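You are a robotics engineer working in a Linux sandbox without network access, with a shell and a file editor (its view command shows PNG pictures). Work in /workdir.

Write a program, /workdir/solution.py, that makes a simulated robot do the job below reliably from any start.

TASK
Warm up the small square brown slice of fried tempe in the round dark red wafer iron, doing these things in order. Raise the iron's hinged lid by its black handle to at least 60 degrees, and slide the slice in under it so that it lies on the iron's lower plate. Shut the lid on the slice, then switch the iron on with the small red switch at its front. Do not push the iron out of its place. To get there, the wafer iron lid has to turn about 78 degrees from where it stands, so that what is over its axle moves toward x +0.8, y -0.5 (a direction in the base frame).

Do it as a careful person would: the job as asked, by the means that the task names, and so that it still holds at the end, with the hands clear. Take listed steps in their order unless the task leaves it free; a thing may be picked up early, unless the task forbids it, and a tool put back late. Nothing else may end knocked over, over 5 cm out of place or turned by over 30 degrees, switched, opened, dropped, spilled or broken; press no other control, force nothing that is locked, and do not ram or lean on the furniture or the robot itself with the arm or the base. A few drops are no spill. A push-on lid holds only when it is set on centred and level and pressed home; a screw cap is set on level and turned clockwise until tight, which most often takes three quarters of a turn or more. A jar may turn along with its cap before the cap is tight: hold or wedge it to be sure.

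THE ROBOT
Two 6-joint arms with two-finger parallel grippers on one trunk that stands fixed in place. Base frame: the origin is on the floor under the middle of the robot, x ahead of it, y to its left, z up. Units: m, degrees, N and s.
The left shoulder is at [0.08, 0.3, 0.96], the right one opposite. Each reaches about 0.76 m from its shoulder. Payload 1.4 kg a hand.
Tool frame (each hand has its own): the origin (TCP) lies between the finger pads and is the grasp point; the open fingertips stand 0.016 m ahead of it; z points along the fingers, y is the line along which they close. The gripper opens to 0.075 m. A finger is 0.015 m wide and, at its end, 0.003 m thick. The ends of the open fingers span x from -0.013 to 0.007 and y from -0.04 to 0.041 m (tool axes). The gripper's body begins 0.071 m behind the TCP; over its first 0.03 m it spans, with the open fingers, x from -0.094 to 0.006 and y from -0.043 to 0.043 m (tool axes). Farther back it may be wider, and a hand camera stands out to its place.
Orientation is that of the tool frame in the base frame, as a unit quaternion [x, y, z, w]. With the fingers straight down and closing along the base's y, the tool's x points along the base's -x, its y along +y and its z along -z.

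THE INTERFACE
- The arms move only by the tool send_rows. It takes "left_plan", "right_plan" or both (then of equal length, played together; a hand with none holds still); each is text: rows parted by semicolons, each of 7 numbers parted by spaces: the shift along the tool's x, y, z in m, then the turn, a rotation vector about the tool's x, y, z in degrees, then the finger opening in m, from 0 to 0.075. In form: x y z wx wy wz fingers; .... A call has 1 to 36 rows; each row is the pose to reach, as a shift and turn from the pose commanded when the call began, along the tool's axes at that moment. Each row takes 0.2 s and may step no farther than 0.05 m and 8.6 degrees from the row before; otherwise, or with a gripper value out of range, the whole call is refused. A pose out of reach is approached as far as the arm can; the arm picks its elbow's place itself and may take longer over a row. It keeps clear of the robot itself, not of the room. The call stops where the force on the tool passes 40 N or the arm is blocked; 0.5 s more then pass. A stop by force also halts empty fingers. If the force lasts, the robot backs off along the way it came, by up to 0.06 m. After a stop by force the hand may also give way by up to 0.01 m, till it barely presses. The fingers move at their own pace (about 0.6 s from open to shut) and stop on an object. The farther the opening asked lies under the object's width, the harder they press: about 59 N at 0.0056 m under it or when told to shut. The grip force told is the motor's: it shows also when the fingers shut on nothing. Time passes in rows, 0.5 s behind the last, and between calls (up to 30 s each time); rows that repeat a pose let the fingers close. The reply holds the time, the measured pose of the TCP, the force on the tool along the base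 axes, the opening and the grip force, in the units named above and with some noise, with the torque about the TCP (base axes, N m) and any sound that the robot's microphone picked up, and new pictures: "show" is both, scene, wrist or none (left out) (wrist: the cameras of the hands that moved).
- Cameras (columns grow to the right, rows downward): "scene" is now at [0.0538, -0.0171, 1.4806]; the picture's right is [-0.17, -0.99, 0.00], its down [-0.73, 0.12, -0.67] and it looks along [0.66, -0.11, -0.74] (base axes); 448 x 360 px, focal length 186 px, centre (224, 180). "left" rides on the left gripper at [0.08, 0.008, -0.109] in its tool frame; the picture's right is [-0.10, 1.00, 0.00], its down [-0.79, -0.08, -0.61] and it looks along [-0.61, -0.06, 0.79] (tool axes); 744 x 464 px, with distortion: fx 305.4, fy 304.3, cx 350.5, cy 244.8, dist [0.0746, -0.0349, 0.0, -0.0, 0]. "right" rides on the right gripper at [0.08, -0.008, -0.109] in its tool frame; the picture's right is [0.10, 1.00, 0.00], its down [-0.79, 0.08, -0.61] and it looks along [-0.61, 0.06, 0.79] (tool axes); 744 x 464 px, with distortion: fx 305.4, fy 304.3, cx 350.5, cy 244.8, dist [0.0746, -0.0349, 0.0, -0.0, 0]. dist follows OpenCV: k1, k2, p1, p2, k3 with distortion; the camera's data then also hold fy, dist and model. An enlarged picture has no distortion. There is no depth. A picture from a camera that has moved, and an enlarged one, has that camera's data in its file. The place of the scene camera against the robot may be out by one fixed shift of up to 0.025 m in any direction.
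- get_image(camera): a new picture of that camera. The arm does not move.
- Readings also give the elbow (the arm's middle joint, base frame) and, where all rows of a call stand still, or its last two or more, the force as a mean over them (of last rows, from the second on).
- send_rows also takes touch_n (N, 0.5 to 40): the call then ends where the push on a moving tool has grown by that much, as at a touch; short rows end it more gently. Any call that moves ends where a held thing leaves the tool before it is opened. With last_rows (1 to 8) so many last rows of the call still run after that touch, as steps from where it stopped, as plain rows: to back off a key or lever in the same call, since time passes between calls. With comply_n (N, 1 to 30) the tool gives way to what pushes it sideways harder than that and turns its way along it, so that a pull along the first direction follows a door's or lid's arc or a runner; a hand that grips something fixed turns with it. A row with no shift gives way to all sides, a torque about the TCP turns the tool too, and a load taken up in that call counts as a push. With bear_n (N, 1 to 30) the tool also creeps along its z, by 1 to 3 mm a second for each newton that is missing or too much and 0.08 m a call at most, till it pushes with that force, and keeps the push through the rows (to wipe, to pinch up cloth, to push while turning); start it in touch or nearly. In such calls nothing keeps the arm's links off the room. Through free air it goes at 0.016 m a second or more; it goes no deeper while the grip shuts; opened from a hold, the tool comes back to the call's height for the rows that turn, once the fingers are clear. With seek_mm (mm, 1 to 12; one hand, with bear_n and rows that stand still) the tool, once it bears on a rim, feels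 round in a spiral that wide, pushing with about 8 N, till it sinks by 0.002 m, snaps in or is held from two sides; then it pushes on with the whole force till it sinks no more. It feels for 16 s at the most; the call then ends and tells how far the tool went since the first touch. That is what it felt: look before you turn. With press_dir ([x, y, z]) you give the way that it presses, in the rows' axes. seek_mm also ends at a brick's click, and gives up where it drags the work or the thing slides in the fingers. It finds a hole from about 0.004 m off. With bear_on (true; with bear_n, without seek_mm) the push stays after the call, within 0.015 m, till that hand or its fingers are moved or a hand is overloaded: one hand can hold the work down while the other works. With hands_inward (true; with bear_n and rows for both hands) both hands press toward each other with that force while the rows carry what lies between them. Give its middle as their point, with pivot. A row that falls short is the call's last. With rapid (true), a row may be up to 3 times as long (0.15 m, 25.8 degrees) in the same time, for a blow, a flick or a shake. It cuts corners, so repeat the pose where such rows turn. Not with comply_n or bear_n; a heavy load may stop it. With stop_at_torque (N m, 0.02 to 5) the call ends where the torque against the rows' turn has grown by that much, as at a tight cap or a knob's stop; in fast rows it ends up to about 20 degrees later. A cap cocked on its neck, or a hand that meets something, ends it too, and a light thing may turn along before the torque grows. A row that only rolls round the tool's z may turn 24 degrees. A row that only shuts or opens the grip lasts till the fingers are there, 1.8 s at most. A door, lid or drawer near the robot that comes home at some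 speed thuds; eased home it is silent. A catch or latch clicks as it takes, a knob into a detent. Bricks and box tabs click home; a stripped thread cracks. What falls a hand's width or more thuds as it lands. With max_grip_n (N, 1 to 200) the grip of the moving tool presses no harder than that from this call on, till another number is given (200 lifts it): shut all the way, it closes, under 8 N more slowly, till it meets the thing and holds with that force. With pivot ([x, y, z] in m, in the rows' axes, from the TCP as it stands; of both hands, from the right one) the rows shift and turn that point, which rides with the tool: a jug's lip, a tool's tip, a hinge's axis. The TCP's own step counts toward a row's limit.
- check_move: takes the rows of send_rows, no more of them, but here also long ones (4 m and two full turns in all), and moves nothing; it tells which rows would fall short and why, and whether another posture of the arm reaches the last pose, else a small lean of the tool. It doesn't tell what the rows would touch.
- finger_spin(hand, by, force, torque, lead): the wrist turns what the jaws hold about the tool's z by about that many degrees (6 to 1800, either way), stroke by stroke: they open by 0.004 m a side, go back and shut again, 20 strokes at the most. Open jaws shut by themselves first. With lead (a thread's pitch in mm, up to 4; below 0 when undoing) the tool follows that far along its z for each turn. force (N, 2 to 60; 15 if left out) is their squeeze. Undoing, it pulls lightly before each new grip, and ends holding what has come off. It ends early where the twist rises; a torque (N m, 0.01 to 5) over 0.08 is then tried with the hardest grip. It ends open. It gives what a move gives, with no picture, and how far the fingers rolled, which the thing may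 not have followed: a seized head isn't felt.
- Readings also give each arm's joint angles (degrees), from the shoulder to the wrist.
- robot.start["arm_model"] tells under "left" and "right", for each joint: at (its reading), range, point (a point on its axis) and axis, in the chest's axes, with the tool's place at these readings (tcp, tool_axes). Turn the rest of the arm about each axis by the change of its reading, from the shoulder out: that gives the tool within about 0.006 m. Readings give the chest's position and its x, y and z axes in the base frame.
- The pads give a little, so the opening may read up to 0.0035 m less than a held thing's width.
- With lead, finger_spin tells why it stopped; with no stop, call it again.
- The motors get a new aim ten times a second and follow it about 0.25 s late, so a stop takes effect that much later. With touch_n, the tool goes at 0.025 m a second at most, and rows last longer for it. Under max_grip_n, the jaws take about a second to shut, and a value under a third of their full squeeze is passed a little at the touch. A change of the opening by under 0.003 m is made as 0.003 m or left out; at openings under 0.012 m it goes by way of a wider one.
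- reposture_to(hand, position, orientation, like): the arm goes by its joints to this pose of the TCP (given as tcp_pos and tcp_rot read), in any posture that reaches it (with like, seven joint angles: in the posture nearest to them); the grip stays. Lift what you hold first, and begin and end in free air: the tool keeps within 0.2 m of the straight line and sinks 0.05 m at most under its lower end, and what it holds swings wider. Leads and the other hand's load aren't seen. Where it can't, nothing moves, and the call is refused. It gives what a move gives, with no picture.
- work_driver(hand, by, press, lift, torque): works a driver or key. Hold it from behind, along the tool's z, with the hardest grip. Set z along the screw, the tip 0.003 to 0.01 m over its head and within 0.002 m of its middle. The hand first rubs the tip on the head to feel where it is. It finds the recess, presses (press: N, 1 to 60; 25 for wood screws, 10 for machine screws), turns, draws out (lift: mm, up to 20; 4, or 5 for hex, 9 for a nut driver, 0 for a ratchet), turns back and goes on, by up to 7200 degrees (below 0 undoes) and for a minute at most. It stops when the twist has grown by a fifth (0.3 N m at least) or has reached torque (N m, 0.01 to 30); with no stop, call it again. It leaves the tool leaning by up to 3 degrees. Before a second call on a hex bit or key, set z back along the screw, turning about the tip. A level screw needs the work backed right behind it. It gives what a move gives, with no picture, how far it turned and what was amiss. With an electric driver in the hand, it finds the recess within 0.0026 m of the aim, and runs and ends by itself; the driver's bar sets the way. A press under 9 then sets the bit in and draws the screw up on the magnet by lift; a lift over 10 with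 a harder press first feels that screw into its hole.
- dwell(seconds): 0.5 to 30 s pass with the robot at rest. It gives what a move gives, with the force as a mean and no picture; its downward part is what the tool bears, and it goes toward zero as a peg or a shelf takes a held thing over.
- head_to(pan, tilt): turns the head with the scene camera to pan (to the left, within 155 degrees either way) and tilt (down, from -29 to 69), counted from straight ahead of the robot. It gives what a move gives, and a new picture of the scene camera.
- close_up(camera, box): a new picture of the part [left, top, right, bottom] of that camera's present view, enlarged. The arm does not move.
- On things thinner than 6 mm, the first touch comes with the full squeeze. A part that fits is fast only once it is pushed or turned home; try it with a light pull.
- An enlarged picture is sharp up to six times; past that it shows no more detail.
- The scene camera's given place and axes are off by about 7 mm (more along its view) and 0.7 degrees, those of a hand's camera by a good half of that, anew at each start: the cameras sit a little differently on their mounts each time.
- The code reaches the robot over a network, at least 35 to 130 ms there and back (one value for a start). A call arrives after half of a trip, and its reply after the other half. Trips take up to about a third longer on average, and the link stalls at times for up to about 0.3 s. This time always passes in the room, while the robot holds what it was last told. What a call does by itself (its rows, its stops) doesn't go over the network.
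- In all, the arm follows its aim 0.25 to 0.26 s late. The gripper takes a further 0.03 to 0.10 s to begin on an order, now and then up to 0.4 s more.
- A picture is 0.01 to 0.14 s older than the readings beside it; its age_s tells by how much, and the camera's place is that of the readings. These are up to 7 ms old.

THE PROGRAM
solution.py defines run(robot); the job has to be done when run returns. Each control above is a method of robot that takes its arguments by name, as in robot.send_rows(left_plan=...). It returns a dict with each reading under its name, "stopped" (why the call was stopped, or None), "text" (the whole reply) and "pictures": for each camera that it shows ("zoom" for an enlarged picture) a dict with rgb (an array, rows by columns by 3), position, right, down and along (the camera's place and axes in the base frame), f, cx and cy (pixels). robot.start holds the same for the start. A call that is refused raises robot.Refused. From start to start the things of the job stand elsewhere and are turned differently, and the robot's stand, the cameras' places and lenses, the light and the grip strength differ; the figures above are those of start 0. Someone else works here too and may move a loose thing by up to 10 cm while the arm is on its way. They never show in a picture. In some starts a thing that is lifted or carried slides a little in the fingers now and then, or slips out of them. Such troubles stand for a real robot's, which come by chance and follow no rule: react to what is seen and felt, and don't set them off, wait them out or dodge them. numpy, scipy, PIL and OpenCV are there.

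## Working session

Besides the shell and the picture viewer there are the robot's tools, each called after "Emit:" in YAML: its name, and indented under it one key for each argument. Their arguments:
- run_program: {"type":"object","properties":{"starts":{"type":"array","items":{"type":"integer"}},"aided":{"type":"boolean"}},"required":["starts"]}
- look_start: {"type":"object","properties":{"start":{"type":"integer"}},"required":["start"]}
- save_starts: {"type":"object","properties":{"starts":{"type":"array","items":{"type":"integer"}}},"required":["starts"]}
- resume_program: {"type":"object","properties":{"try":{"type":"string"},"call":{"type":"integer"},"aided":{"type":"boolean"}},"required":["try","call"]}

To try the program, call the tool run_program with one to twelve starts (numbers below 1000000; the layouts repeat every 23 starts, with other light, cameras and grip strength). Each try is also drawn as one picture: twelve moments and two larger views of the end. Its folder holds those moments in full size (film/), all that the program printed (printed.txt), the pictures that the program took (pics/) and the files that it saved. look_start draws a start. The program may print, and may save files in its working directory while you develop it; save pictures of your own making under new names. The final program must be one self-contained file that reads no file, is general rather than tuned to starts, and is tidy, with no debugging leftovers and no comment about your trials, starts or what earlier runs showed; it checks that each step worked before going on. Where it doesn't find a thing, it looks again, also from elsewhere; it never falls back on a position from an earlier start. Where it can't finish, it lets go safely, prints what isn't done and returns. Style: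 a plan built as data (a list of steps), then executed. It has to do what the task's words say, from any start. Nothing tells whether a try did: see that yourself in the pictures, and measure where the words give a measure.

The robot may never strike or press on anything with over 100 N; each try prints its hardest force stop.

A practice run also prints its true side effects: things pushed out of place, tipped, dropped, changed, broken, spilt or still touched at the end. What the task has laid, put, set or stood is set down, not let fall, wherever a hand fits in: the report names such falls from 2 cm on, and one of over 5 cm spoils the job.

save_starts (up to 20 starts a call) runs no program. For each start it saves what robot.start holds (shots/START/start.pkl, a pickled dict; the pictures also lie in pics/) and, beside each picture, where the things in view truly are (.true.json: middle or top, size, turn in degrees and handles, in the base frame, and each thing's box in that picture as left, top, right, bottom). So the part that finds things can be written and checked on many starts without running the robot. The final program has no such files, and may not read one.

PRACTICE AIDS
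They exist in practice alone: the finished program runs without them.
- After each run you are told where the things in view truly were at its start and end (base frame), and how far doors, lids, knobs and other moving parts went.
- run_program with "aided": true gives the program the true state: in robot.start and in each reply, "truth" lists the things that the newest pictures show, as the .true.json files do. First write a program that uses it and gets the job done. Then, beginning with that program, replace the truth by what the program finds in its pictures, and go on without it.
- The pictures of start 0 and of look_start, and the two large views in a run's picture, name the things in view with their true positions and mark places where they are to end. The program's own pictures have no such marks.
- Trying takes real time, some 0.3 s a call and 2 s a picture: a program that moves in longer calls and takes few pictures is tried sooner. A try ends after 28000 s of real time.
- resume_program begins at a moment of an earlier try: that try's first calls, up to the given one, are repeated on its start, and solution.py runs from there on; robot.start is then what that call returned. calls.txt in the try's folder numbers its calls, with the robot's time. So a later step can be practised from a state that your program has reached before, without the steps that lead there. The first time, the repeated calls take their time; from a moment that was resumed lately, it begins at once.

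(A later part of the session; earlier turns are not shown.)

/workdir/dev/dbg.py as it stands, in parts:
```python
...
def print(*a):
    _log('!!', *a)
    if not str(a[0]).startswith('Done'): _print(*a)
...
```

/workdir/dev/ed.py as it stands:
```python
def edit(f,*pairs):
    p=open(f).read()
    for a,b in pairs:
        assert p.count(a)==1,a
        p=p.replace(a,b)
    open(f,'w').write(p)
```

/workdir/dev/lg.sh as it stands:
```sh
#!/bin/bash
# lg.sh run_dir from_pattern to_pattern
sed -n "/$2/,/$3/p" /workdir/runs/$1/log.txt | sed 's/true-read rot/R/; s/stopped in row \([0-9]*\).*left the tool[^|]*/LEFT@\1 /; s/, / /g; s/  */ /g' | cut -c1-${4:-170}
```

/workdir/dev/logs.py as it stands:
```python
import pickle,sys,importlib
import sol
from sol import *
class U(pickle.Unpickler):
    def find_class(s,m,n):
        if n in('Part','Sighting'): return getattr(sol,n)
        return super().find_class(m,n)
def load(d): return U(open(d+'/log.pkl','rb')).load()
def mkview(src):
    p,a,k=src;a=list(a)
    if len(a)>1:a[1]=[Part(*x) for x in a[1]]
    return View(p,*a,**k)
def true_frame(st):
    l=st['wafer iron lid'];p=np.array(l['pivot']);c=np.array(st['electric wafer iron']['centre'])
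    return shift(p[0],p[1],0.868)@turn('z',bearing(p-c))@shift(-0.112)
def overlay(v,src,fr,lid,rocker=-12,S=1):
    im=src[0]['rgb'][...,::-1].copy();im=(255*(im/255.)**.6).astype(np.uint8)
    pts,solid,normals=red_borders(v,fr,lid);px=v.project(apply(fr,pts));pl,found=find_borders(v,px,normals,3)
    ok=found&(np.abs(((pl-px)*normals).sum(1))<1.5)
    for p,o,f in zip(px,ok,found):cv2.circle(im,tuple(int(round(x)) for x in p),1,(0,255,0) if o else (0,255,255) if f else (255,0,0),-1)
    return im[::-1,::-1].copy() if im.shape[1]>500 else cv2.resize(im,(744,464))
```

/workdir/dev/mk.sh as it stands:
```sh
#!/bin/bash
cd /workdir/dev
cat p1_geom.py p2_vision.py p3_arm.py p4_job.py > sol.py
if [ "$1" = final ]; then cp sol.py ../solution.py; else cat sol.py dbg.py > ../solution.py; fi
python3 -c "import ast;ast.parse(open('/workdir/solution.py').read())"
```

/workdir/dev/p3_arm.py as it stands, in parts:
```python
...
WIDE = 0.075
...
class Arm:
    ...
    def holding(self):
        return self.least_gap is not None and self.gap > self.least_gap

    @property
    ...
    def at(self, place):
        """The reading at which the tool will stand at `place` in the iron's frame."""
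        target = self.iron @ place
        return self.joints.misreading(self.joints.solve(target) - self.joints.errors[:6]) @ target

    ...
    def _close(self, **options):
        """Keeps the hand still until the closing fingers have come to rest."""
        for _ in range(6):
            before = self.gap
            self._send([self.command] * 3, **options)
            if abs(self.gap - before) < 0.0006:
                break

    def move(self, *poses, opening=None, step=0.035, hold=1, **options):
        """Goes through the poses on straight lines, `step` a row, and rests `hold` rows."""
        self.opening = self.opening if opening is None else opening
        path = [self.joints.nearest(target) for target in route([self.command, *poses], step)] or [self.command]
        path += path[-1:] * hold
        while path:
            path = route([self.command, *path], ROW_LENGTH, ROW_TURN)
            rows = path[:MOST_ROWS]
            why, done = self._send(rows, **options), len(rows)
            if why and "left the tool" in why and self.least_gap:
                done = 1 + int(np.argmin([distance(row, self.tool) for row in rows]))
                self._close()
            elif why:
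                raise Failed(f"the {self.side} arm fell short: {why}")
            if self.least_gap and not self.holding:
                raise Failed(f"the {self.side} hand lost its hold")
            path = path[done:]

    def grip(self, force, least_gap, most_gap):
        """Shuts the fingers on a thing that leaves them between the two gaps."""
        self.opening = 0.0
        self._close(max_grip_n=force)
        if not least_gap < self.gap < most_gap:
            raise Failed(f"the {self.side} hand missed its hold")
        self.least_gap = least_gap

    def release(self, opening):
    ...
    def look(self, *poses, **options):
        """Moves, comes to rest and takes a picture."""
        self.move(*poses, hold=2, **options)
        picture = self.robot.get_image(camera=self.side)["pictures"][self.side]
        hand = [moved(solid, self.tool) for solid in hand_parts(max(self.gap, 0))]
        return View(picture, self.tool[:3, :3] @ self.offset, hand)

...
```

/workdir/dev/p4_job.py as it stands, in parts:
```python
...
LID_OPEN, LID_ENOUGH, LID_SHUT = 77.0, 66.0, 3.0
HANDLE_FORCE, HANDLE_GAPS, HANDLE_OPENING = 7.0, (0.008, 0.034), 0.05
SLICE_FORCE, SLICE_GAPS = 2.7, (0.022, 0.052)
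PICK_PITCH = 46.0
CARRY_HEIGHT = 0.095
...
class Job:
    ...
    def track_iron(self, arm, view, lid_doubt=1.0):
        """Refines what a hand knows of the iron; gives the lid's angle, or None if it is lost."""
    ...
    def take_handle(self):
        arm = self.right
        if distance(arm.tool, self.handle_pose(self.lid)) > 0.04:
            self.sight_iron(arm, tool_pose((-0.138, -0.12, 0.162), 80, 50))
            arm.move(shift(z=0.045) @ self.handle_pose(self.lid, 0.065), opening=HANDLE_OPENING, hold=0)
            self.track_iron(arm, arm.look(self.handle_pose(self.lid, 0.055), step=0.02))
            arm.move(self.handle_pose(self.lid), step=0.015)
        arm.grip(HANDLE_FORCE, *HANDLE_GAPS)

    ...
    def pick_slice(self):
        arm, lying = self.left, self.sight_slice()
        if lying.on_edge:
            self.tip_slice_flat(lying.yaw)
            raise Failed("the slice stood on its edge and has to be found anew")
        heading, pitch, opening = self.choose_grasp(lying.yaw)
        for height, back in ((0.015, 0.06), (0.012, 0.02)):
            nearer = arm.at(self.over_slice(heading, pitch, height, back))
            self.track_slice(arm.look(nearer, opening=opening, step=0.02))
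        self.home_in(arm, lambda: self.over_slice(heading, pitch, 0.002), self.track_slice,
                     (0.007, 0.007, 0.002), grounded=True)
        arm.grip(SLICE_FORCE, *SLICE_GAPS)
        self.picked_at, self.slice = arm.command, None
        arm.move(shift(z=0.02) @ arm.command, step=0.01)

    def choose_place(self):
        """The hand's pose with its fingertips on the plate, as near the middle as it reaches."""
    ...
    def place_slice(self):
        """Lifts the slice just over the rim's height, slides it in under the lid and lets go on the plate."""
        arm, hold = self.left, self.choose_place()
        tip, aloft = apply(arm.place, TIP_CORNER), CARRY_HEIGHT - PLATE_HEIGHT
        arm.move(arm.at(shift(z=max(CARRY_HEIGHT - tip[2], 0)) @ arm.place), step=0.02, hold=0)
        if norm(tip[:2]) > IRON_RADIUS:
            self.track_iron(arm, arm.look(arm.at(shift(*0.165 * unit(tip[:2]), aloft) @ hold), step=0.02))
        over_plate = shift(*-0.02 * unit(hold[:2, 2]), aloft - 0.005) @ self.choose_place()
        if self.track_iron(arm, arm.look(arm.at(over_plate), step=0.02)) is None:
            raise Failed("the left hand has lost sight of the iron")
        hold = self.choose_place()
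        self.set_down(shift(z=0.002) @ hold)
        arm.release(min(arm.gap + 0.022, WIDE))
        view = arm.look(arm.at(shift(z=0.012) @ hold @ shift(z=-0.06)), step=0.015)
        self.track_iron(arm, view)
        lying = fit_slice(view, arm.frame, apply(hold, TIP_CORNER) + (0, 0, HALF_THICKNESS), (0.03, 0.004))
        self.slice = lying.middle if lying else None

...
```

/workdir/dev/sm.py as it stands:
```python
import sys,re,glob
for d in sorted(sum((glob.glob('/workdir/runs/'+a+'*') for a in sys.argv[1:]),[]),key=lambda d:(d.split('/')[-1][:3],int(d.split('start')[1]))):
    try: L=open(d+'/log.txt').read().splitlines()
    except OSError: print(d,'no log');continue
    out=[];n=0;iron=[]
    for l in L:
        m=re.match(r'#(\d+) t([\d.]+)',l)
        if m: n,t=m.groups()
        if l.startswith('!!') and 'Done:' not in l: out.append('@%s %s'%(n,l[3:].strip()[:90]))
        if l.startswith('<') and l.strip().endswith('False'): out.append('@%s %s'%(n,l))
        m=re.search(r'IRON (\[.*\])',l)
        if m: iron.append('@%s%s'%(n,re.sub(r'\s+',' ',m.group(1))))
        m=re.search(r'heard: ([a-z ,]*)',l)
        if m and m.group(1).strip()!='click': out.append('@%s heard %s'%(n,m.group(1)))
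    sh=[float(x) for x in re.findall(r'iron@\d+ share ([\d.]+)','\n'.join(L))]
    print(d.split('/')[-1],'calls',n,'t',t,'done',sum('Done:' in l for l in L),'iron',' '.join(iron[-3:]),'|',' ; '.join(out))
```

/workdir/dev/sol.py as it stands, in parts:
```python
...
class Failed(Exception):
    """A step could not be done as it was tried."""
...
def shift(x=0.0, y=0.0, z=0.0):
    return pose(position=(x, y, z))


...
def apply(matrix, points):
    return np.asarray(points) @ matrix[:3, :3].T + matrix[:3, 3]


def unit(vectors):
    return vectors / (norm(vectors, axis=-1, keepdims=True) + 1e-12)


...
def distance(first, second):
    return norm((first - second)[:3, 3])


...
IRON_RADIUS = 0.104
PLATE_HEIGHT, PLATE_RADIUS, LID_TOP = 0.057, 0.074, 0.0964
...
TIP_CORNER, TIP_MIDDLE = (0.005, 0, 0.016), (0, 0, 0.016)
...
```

```bash
cd /workdir/dev && python3 - <<'EOF'
from ed import edit
edit('p3_arm.py',
('''        return self.least_gap is not None and self.gap > self.least_gap
''','''        squeezing = self.reply[self.side + "_gripper_force"] > 0.7
        return self.least_gap is not None and self.gap > self.least_gap and squeezing
'''),
('''            if why and "left the tool" in why and self.least_gap:
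                done = 1 + int(np.argmin([distance(row, self.tool) for row in rows]))
                self._close()
            elif why:
                raise Failed(f"the {self.side} arm fell short: {why}")
            if self.least_gap and not self.holding:
                raise Failed(f"the {self.side} hand lost its hold")
''','''            if why and "left the tool" in why and self.least_gap:
                done = 1 + int(np.argmin([distance(row, self.tool) for row in rows]))
            elif why:
                raise Failed(f"the {self.side} arm fell short: {why}")
            if self.least_gap and (why or not self.holding):
                self._close()
                if not self.holding:
                    raise Failed(f"the {self.side} hand lost its hold")
'''),
('''    def grip(self, force, least_gap, most_gap):
        """Shuts the fingers on a thing that leaves them between the two gaps."""
        self.opening = 0.0
        self._close(max_grip_n=force)
        if not least_gap < self.gap < most_gap:
            raise Failed(f"the {self.side} hand missed its hold")
        self.least_gap = least_gap
''','''    def grip(self, force, least_gap, most_gap, follow):
        """Shuts the fingers on a thing that leaves them between the two gaps.

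        If the thing shifts later, they close by `follow` more at most, so that a soft one is not crushed.
        """
        self.opening = 0.0
        self._close(max_grip_n=force)
        if not least_gap < self.gap < most_gap:
            raise Failed(f"the {self.side} hand missed its hold")
        self.least_gap, self.opening = least_gap, max(self.gap - follow, 0.0)
'''))
edit('p4_job.py',
('''HANDLE_FORCE, HANDLE_GAPS, HANDLE_OPENING = 7.0, (0.008, 0.034), 0.05
SLICE_FORCE, SLICE_GAPS = 2.7, (0.022, 0.052)
''','''HANDLE_HOLD = dict(force=7.0, least_gap=0.008, most_gap=0.034, follow=WIDE)
SLICE_HOLD = dict(force=2.7, least_gap=0.022, most_gap=0.052, follow=0.0025)
HANDLE_OPENING = 0.05
'''),
("arm.grip(HANDLE_FORCE, *HANDLE_GAPS)","arm.grip(**HANDLE_HOLD)"),
("arm.grip(SLICE_FORCE, *SLICE_GAPS)","arm.grip(**SLICE_HOLD)"),
('''        tip, aloft = apply(arm.place, TIP_CORNER), CARRY_HEIGHT - PLATE_HEIGHT
        arm.move(arm.at(shift(z=max(CARRY_HEIGHT - tip[2], 0)) @ arm.place), step=0.02, hold=0)
        if norm(tip[:2]) > IRON_RADIUS:
            self.track_iron(arm, arm.look(arm.at(shift(*0.165 * unit(tip[:2]), aloft) @ hold), step=0.02))
        over_plate = shift(*-0.02 * unit(hold[:2, 2]), aloft - 0.005) @ self.choose_place()
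        if self.track_iron(arm, arm.look(arm.at(over_plate), step=0.02)) is None:
''','''        lifted = arm.at(shift(z=max(CARRY_HEIGHT - apply(arm.place, TIP_CORNER)[2], 0)) @ arm.place)
        over_plate = arm.at(shift(*-0.02 * unit(hold[:2, 2]), CARRY_HEIGHT - PLATE_HEIGHT) @ hold)
        if self.track_iron(arm, arm.look(lifted, lifted, over_plate, step=0.02)) is None:
'''))
EOF
./mk.sh
```

```text
(no output)
```

Emit:
run_program:
  starts: [1001,121,1004]
  aided: true

```text
start 1001: the program ran to its end; ended at 122 s after 77 calls; force stops 0; side effects: none; picture: runs/028_start1001/film.png
truly, at the start (base frame, m): wafer iron lid middle [0.547, -0.211, 0.952], turned to -0.0 degrees (shut 0.0, open 100.0); fried tempe slice middle [0.551, -0.014, 0.874], turned -7.0 degrees; wafer iron switch middle [0.456, -0.12, 0.897], turned to -12.0 degrees (shut -12.0, open 12.0); sauce bowl middle [0.585, 0.296, 0.897], turned -96.0 degrees; enamel milk cup middle [0.578, 0.419, 0.906], turned -96.0 degrees; electric wafer iron middle [0.551, -0.214, 0.901], turned -126.0 degrees; batter jug middle [0.49, -0.498, 0.918], turned -156.0 degrees; mould top drawer middle [0.69, 0.541, 0.646], slid to 0.0 (shut 0.0, open 0.384)
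truly, at the end (base frame, m): wafer iron lid middle [0.547, -0.21, 0.952], turned to 0.2 degrees (shut 0.0, open 100.0); fried tempe slice middle [0.526, -0.186, 0.93], turned -47.0 degrees; wafer iron switch middle [0.457, -0.117, 0.899], turned to 11.9 degrees (shut -12.0, open 12.0); electric wafer iron middle [0.551, -0.213, 0.901], turned -127.0 degrees; batter jug middle [0.49, -0.498, 0.918], turned -156.0 degrees; sauce bowl middle [0.585, 0.296, 0.897], turned -96.0 degrees
truly, parts that move: wafer iron lid turns from 0 (shut) to 100 (open) degrees: -0 at the start, -0 to 74.8 on the way, 0.2 at the end; wafer iron switch turns from -12 (shut) to 12 (open) degrees: -12 at the start, -12 to 11.9 on the way, 11.9 at the end; mould top drawer slides from 0 (shut) to 384 (open) mm: 0 at the start, 0 to 0 on the way, 0 at the end; peanut mill crank turns from 0 (shut) to 360 (open) degrees: 0 at the start, 0 to 0 on the way, 0 at the end

start 121: the program ran to its end; ended at 126 s after 78 calls; force stops 0; side effects: none; picture: runs/028_start121/film.png
truly, at the start (base frame, m): wafer iron lid middle [0.528, -0.125, 0.952], turned to -0.0 degrees (shut 0.0, open 100.0); fried tempe slice middle [0.511, 0.067, 0.874], turned -68.0 degrees; wafer iron switch middle [0.426, -0.045, 0.897], turned to -12.0 degrees (shut -12.0, open 12.0); sauce bowl middle [0.504, 0.383, 0.897], turned -89.0 degrees; batter jug middle [0.505, -0.416, 0.918], turned -149.0 degrees; enamel milk cup middle [0.483, 0.505, 0.906], turned -89.0 degrees; electric wafer iron middle [0.532, -0.127, 0.901], turned -119.0 degrees
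truly, at the end (base frame, m): wafer iron lid middle [0.528, -0.124, 0.952], turned to 0.1 degrees (shut 0.0, open 100.0); wafer iron switch middle [0.426, -0.044, 0.899], turned to 12.0 degrees (shut -12.0, open 12.0); sauce bowl middle [0.504, 0.383, 0.897], turned -89.0 degrees; batter jug middle [0.505, -0.416, 0.918], turned -149.0 degrees; electric wafer iron middle [0.532, -0.127, 0.901], turned -120.0 degrees; peanut mill crank middle [0.747, 0.125, 0.989], turned to 0.0 degrees (shut 0.0, open 360.0); electric wafer iron cord middle [0.798, -0.294, 0.963]
truly, parts that move: wafer iron lid turns from 0 (shut) to 100 (open) degrees: -0 at the start, -0 to 76.9 on the way, 0.1 at the end; wafer iron switch turns from -12 (shut) to 12 (open) degrees: -12 at the start, -12 to 12 on the way, 12 at the end; peanut mill crank turns from 0 (shut) to 360 (open) degrees: 0 at the start, 0 to 0 on the way, 0 at the end

start 1004: the program ran to its end; ended at 159 s after 104 calls; force stops 0; side effects: none; picture: runs/028_start1004/film.png
truly, at the start (base frame, m): wafer iron lid middle [0.561, -0.086, 0.952], turned to -0.0 degrees (shut 0.0, open 100.0); fried tempe slice middle [0.519, 0.122, 0.874], turned 125.0 degrees; wafer iron switch middle [0.456, -0.009, 0.897], turned to -12.0 degrees (shut -12.0, open 12.0); batter jug middle [0.548, -0.377, 0.918], turned -147.0 degrees; sauce bowl middle [0.519, 0.421, 0.897], turned -87.0 degrees; electric wafer iron middle [0.565, -0.088, 0.901], turned -117.0 degrees; enamel milk cup middle [0.493, 0.542, 0.906], turned -87.0 degrees; utensil top drawer middle [0.648, -0.569, 0.678], slid to 0.0 (shut 0.0, open 0.384); blender speed dial middle [0.648, -0.664, 0.953], turned to 0.0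 degrees (shut 0.0, open 120.0)
truly, at the end (base frame, m): wafer iron lid middle [0.561, -0.086, 0.952], turned to -0.0 degrees (shut 0.0, open 100.0); wafer iron switch middle [0.456, -0.009, 0.899], turned to 12.0 degrees (shut -12.0, open 12.0); batter jug middle [0.548, -0.377, 0.918], turned -147.0 degrees; sauce bowl middle [0.519, 0.421, 0.897], turned -87.0 degrees; electric wafer iron middle [0.565, -0.088, 0.901], turned -117.0 degrees; peanut mill crank middle [0.771, 0.172, 0.989], turned to 0.0 degrees (shut 0.0, open 360.0)
truly, parts that move: wafer iron lid turns from 0 (shut) to 100 (open) degrees: -0 at the start, -0 to 76.4 on the way, -0 at the end; wafer iron switch turns from -12 (shut) to 12 (open) degrees: -12 at the start, -12 to 12 on the way, 12 at the end; utensil top drawer slides from 0 (shut) to 384 (open) mm: 0 at the start, 0 to 0 on the way, 0 at the end; blender speed dial turns from 0 (shut) to 120 (open) degrees: 0 at the start, 0 to 0 on the way, 0 at the end; peanut mill crank turns from 0 (shut) to 360 (open) degrees: 0 at the start, 0 to 0 on the way, 0 at the end
```

```bash
cd /workdir/dev && python3 sm.py 028; for s in 1001 121 1004; do ./lg.sh 028_start$s '< pick_slice' '^< place_slice\|lost its' 220 ; done
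```

```text
028_start121 calls 77 t 125.8 done 7 iron @53[ 0 0 0 -1] | 
028_start1001 calls 76 t 121.4 done 7 iron @48[ 0 1 0 -1] | 
028_start1004 calls 103 t 158.6 done 7 iron  | @72 < push_rocker False ; @76 < iron_is_on False
< pick_slice 
#35 t55.9 l n16 [0.5164 -0.1739 0.9788] F [-6.0 6.1 -2.6] o 0.0289 4.4 q [46 53 44 26 89 3] |lid 74.8 sw -12.0 sl [0.516 -0.17 0.962]
 iron@36 share 0.80 n 119 lid 73.5 tcp [-51.4 14.7 104.6] moved [-1.3 2.4 -6. ] R [ 1.6 -2. -0.8] pos [ 0.7 2.5 -6.2]
#37 t58.3 l n3 [0.527 -0.1889 0.9665] F [-6.1 5.7 -1.6] o 0.0289 4.6 q [46 63 28 33 90 3] |lid 74.8 sw -12.0 sl [0.527 -0.185 0.95]
#38 t59.9 l n5 [0.5267 -0.1927 0.9458] F [7.7 -7.5 2.8] o 0.0289 4.4 q [46 62 35 27 90 3] |lid 74.7 sw -12.0 sl [0.526 -0.188 0.931]
< set_down 
#39 t61.2 l n3 [0.5256 -0.1931 0.9426] F [2.8 -2.3 1.2] o 0.051 0.0 q [46 62 36 26 90 3] |lid 74.7 sw -12.0 sl [0.526 -0.188 0.931]
#40 t63.2 l n7 [0.4906 -0.1533 0.9812] F [4.6 -5.1 1.4] o 0.051 0.0 q [46 44 59 22 90 3] |lid 74.7 sw -12.0 sl [0.526 -0.188 0.931]
 iron@41 share 0.83 n 153 lid 72.9 tcp [-84.2 14.7 107.2] moved [-0.5 -1.1 -0.3] R [ 1.9 -1.7 -0.9] pos [-0. 1. -6.]
 slice@41 [-24.6 4.3 63. ] -> (array([-4.4 -0.2 55.8]) 83 0.45 0.0) err [30.1 -6.7 -7.2] yaw -87
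< place_slice 
< pick_slice 
#39 t62.5 l n17 [0.5201 -0.1075 0.9824] F [-5.8 6.2 -1.6] o 0.0312 4.0 q [42 48 46 38 91 0] |lid 76.9 sw -12.0 sl [0.526 -0.101 0.962]
 iron@40 share 0.83 n 119 lid 75.1 tcp [-20.9 21.1 101.2] moved [ 5.1 9.5 -6.4] R [ 0.3 2.3 -2.1] pos [ 2.4 10. -13.2]
#41 t64.1 l n3 [0.5244 -0.1283 0.9707] F [-9.7 9.9 -2.6] o 0.0312 3.9 q [43 55 36 41 92 0] |lid 76.9 sw -12.0 sl [0.531 -0.121 0.95]
#42 t65.5 l n4 [0.523 -0.1305 0.9522] F [4.3 -3.1 2.0] o 0.0312 3.7 q [44 55 41 37 93 1] |lid 76.9 sw -12.0 sl [0.529 -0.123 0.931]
< set_down 
#43 t67.0 l n3 [0.5231 -0.1306 0.9523] F [4.2 -3.8 2.2] o 0.053 0.1 q [44 55 41 37 93 1] |lid 76.8 sw -12.0 sl [0.529 -0.123 0.931]
#44 t69.0 l n7 [0.4944 -0.1007 0.9965] F [5.2 -5.3 1.5] o 0.053 0.0 q [43 41 55 36 93 1] |lid 76.8 sw -12.0 sl [0.529 -0.123 0.931]
 iron@45 share 0.84 n 148 lid 75.0 tcp [-47.1 12.3 114.8] moved [-0.8 -2. -0.9] R [ 0.5 2.5 -2.4] pos [ 0.9 8.4 -13.7]
 slice@45 [ 0. 0. 63.] -> (array([-1.4 1.5 60.7]) 77 0.35 0.0) err [ 1.3 -0.5 -2.3] yaw 0
< place_slice 
< pick_slice 
#35 t54.5 l n18 [0.5411 -0.0738 0.9877] F [-7.1 4.8 -3.2] o 0.0288 3.4 q [38 48 46 40 91 -1] |lid 76.4 sw -12.0 sl [0.546 -0.069 0.966]
 iron@36 share 0.88 n 154 lid 74.6 tcp [-29.3 8.2 107.7] moved [ 0.3 3.2 -5.2] R [ 0.6 2.4 -0.2] pos [ -0.2 7.4 -12. ]
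#37 t56.1 l n3 [0.556 -0.0873 0.9724] F [-11.0 9.3 -4.5] o 0.0288 3.8 q [38 53 40 39 92 0] |lid 76.4 sw -12.0 sl [0.562 -0.082 0.95]
#38 t57.6 l n5 [0.5583 -0.0908 0.9587] F [1.5 -1.1 1.2] o 0.0288 3.4 q [38 54 42 35 92 0] |lid 76.4 sw -12.0 sl [0.564 -0.085 0.936]
#39 t58.8 l n3 [0.5588 -0.0907 0.9537] F [-0.4 1.0 1.2] o 0.0288 3.5 q [38 54 44 34 92 0] |lid 76.4 sw -12.0 sl [0.564 -0.086 0.931]
< set_down 
#40 t60.1 l n3 [0.5602 -0.0919 0.9516] F [4.4 -3.2 2.2] o 0.0507 0.1 q [38 54 44 33 92 0] |lid 76.4 sw -12.0 sl [0.565 -0.086 0.931]
#41 t62.1 l n7 [0.5264 -0.0631 0.9972] F [4.7 -4.1 1.9] o 0.0507 0.0 q [38 40 58 34 91 0] |lid 76.4 sw -12.0 sl [0.565 -0.086 0.931]
 iron@42 share 0.84 n 149 lid 74.3 tcp [-47.2 9.4 116.2] moved [-0.6 -1.3 -1.6] R [ 0.9 2.7 -0.2] pos [ -1. 5.9 -13. ]
 slice@42 [ 0. 0. 63.] -> (array([ 1.6 1.5 60.4]) 170 0.18 0.0) err [ 0.5 -0.3 -2.6] yaw 1
< place_slice 
```

```bash
cd /workdir/dev && python3 - <<'EOF'
from logs import *
L,F=load('/workdir/runs/028_start1001')
for n,name,k,rep in L:
    for t in rep.get('truth') or []:
        if 'top' in t['name'] and 'drawer' not in t['name'] or 'goal' in t['name']: print(n,t);break
    else: continue
    break
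EOF
./lg.sh 028_start1004 'shut the lid' 'iron_is_on True' 200 | grep -v 'iron@' | head -70
```

```text
!! Done: shut the lid.
#57 t95.1 l n16 [0.3691 0.0378 1.0007] F [0.6 1.3 -2.2] o 0.0 13.1 q [ 56 -6 148 -35 113 -82] |lid 0.1 sw -12.0 sl [0.565 -0.086 0.93]
#58 t96.4 l n4 [0.382 0.0293 0.9564] F [0.1 -0.6 2.8] o 0.0 13.3 q [ 54 7 149 -50 112 -83] |lid 0.1 sw -12.0 sl [0.565 -0.086 0.93]
#60 t98.7 l n5 [0.3999 0.0185 0.9278] F [-2.1 1.9 2.5] o 0.0 12.9 q [ 53 17 146 -56 111 -83] |lid 0.1 sw -12.0 sl [0.565 -0.086 0.93]
 switch@61 False
#62 t100.7 l n6 [0.4224 0.0048 0.931] F [-2.5 2.2 0.5] o 0.0 13.2 q [ 51 22 140 -56 110 -84] |lid 0.1 sw -12.0 sl [0.565 -0.086 0.93]
 switch@63 False
#64 t103.2 l n8 [0.4235 0.004 0.9242] F [-2.1 1.6 1.6] o 0.0 13.4 q [ 51 23 140 -58 111 -84] |lid 0.1 sw -12.0 sl [0.565 -0.086 0.93]
 switch@65 False
< home_in 
#66 t104.8 l n3 [0.4289 0.003 0.9203] F [-0.9 0.8 1.0] o 0.0 13.1 q [ 50 25 140 -60 109 -83] |lid 0.1 sw -12.0 sl [0.565 -0.086 0.93]
#67 t105.7 l n2 [0.4306 0.0022 0.921] F [-2.3 1.4 1.5] o 0.0 13.1 q [ 50 25 139 -60 109 -83] |lid 0.1 sw -12.0 sl [0.565 -0.086 0.93]
#68 t106.7 l n2 [0.4316 0.0019 0.9214] F [-4.6 2.5 1.9] o 0.0 13.2 q [ 50 25 139 -60 109 -83] |lid 0.3 sw -11.8 sl [0.565 -0.086 0.931]
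#69 t107.7 l n2 [0.432 0.0019 0.9213] F [-7.1 4.5 3.6] o 0.0 12.8 q [ 50 25 139 -60 109 -83] |lid -0.0 sw -11.5 sl [0.565 -0.086 0.93]
#70 t108.6 l n2 [0.4323 0.0018 0.9214] F [-8.5 6.3 2.7] o 0.0 12.8 q [ 50 25 139 -60 109 -83] |lid -0.0 sw -11.2 sl [0.565 -0.086 0.93]
#71 t109.5 l n2 [0.4325 0.0018 0.9215] F [-9.3 7.6 1.3] o 0.0 13.6 q [ 50 25 139 -60 109 -83] |lid -0.0 sw -11.0 sl [0.565 -0.086 0.93]
#72 t110.5 l n2 [0.4326 0.0017 0.9215] F [-10.7 6.7 1.6] o 0.0 13.3 q [ 50 25 139 -60 109 -83] |lid -0.0 sw -10.8 sl [0.565 -0.086 0.93]
< push_rocker False
#73 t112.5 l n7 [0.4005 0.0155 0.9225] F [2.6 -2.1 -1.5] o 0.0 13.4 q [ 53 20 145 -58 112 -84] |lid -0.0 sw -12.0 sl [0.565 -0.086 0.93]
 switch@74 False
#75 t114.0 l n4 [0.3427 0.0506 0.9459] F [3.7 -3.9 -2.1] o 0.0 13.1 q [ 59 3 159 -56 118 -82] |lid -0.0 sw -12.0 sl [0.565 -0.086 0.93]
#76 t118.4 l n19 [0.3606 0.2999 1.058] F [0.3 0.1 0.3] o 0.0 13.7 q [ 0 -23 114 44 90 0] |lid -0.0 sw -12.0 sl [0.565 -0.086 0.93]
< switch_on 
< iron_is_on False
#77 t119.8 l n3 [0.3605 0.3004 1.058] F [-0.8 -1.1 -1.6] o 0.0219 0.1 q [ 0 -23 114 44 90 0] |lid -0.0 sw -12.0 sl [0.565 -0.086 0.93]
#78 t120.9 r n3 [0.3591 -0.3002 1.0569] F [-2.3 1.4 -4.0] o 0.0495 0.1 q [ 0 -24 115 44 90 -1] |lid -0.0 sw -12.0 sl [0.565 -0.086 0.93]
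#80 t123.6 r n9 [0.544 -0.1021 1.0344] F [-9.5 -4.4 -4.7] o 0.0495 0.0 q [22 28 66 43 86 -4] |lid -0.0 sw -12.0 sl [0.565 -0.086 0.93]
#81 t126.5 r n12 [0.5623 -0.0936 0.9869] F [-2.9 -0.9 5.8] o 0.0495 0.1 q [21 26 83 21 86 -4] |lid -0.0 sw -12.0 sl [0.565 -0.086 0.93]
#82 t128.1 r n5 [0.5539 -0.08 0.9871] F [2.8 1.0 5.9] o 0.0495 0.0 q [23 25 85 19 86 -3] |lid -0.0 sw -12.0 sl [0.565 -0.086 0.93]
#83 t132.0 l n16 [0.3639 0.0372 1.0] F [-1.1 -0.2 3.6] o 0.0 28.9 q [ 57 -5 148 -37 116 -82] |lid -0.0 sw -12.0 sl [0.565 -0.086 0.93]
#84 t133.3 l n4 [0.3738 0.0265 0.9555] F [0.2 0.1 3.0] o 0.0 29.1 q [ 56 8 150 -52 115 -82] |lid -0.0 sw -12.0 sl [0.565 -0.086 0.93]
#86 t135.6 l n5 [0.3999 0.0184 0.9303] F [-2.3 1.3 -0.2] o 0.0 29.4 q [ 53 17 146 -55 111 -83] |lid -0.0 sw -12.0 sl [0.565 -0.086 0.93]
 switch@87 False
#88 t137.8 l n7 [0.4221 0.0061 0.9266] F [-3.1 2.2 1.0] o 0.0 29.3 q [ 51 23 141 -60 110 -83] |lid -0.0 sw -12.0 sl [0.565 -0.086 0.93]
 switch@89 False
#90 t140.4 l n8 [0.4237 0.0055 0.9232] F [-2.0 2.2 1.2] o 0.0 29.1 q [ 51 24 141 -60 110 -83] |lid -0.0 sw -12.0 sl [0.565 -0.086 0.93]
 switch@91 False
< home_in 
#92 t142.0 l n3 [0.4286 0.0026 0.9226] F [-1.5 2.3 0.3] o 0.0 29.4 q [ 51 24 139 -58 110 -84] |lid -0.0 sw -12.0 sl [0.565 -0.086 0.93]
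#93 t142.9 l n2 [0.431 0.0021 0.9245] F [-2.4 2.0 1.9] o 0.0 28.9 q [ 50 24 138 -57 110 -84] |lid -0.0 sw -12.0 sl [0.565 -0.086 0.93]
#94 t143.9 l n2 [0.4315 0.0013 0.9245] F [-3.8 2.2 2.2] o 0.0 28.4 q [ 50 24 138 -57 110 -84] |lid -0.0 sw -11.8 sl [0.565 -0.086 0.93]
#95 t144.8 l n2 [0.4317 0.0012 0.9245] F [-6.5 4.9 2.1] o 0.0 29.3 q [ 50 24 138 -57 110 -84] |lid -0.0 sw -11.5 sl [0.565 -0.086 0.93]
#96 t145.8 l n2 [0.432 0.0011 0.9245] F [-7.8 7.0 1.9] o 0.0 28.6 q [ 50 24 138 -56 110 -84] |lid -0.0 sw -11.0 sl [0.565 -0.086 0.93]
#97 t146.7 l n2 [0.4366 -0.0015 0.928] F [-5.8 4.7 0.9] o 0.0 29.2 q [ 50 24 136 -55 110 -84] heard: click |lid -0.0 sw 12.0 sl [0.565 -0.086 0.93]
< push_rocker True
#98 t148.7 l n7 [0.4012 0.0192 0.9217] F [2.7 -2.1 -1.9] o 0.0 28.7 q [ 52 20 146 -61 111 -83] |lid -0.0 sw 12.0 sl [0.565 -0.086 0.93]
 switch@99 True
#100 t150.5 l n4 [0.3434 0.0538 0.9441] F [2.7 -2.1 -2.9] o 0.0 28.6 q [ 59 4 160 -59 117 -81] |lid -0.0 sw 12.0 sl [0.565 -0.086 0.93]
#101 t154.8 l n19 [0.3615 0.2995 1.0585] F [-2.4 -1.6 -1.5] o 0.0 28.9 q [ 0 -23 114 44 90 0] |lid -0.0 sw 12.0 sl [0.565 -0.086 0.93]
#102 t156.2 r n4 [0.4929 -0.1099 0.9963] F [5.9 2.8 -0.1] o 0.0495 0.0 q [23 15 91 31 86 -3] |lid -0.0 sw 12.0 sl [0.565 -0.086 0.93]
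#103 t158.6 r n9 [0.3624 -0.3027 1.0612] F [1.7 0.8 2.2] o 0.0495 0.0 q [ -1 -23 114 44 90 -1] |lid -0.0 sw 12.0 sl [0.565 -0.086 0.93]
< switch_on 
< watch_iron 
< lid_is_shut True
< iron_is_on True
```

```bash
cd /workdir/dev && python3 - <<'EOF'
from logs import *
import glob
L,F=load('/workdir/runs/028_start1001')
seen={}
for n,name,k,rep in L:
    for t in rep.get('truth') or []: seen.setdefault(t['name'],t)
for k in seen:
    if 'wafer' in k or 'tempe' in k: print(seen[k])
import re
out=[]
for d in sorted(glob.glob('/workdir/runs/01[3-9]*')+glob.glob('/workdir/runs/02[6-9]*')):
    try: L,F=load(d)
    except Exception: continue
    s={}
    for n,name,k,rep in L:
        for t in rep.get('truth') or []: s[t['name']]=t
    if 'wafer iron' in s: out.append((d[-12:],round(1000*norm(np.array(s['fried tempe slice']['centre'])[:2]-np.array(s['wafer iron'].get('top'))[:2]))))
print(out)
EOF
```

```text
{'name': 'wafer iron lid', 'centre': [0.547, -0.211, 0.952], 'handles': [[0.437, -0.131, 0.954]], 'moves': 'turns', 'axis': [0.59, 0.81, 0.0], 'pivot': [0.641, -0.279, 0.942], 'now': -0.0, 'shut_open': [0.0, 100.0]}
{'name': 'fried tempe slice', 'centre': [0.551, -0.014, 0.874], 'size': [0.037, 0.034, 0.012], 'yaw': -7.0, 'tilt': 0, 'foot_top_z': [0.868, 0.88]}
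{'name': 'wafer iron switch', 'centre': [0.456, -0.12, 0.897], 'moves': 'turns', 'axis': [0.59, 0.81, 0.0], 'pivot': [0.458, -0.121, 0.898], 'now': -12.0, 'shut_open': [-12.0, 12.0]}
{'name': 'electric wafer iron', 'centre': [0.551, -0.214, 0.901], 'size': [0.208, 0.253, 0.067], 'yaw': -126.0, 'tilt': 0, 'foot_top_z': [0.868, 0.935]}
{'name': 'electric wafer iron cord', 'centre': [0.797, -0.411, 0.963], 'corners': [[0.634, -0.324, 0.889], [0.956, -0.488, 1.078], [0.955, -0.486, 1.072], [0.636, -0.313, 0.898]], 'top_z': 1.078}
{'name': 'electric wafer iron plug', 'centre': [0.967, -0.489, 1.108], 'size': [0.036, 0.04, 0.043], 'yaw': -96.0, 'tilt': 90, 'foot_top_z': [1.088, 1.128]}
{'name': 'wafer iron', 'top': [0.55, -0.213, 0.925], 'size': [0.112, 0.112], 'yaw': -126.0}
[('s/013_start0', 2), ('/013_start17', 2), ('/013_start19', 5), ('s/013_start3', 3), ('s/013_start7', 8), ('s/013_start8', 1), ('014_start101', 4), ('014_start102', 1), ('014_start103', 9), ('014_start104', 29), ('014_start105', 9), ('014_start106', 6), ('014_start107', 2), ('014_start108', 1), ('014_start110', 3), ('014_start112', 4), ('016_start116', 6), ('016_start119', 2), ('016_start120', 28), ('016_start136', 5), ('017_start106', 5), ('017_start117', 2), ('017_start119', 3), ('017_start120', 3), ('017_start121', 5), ('017_start136', 4), ('018_start105', 7), ('018_start106', 5), ('018_start108', 2), ('018_start117', 1), ('019_start116', 4), ('019_start117', 3), ('019_start119', 3), ('019_start120', 173), ('019_start121', 0), ('019_start136', 4), ('26_start1001', 28), ('26_start1003', 14), ('026_start119', 2), ('28_start1001', 35), ('28_start1004', 1), ('028_start121', 4)]
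```

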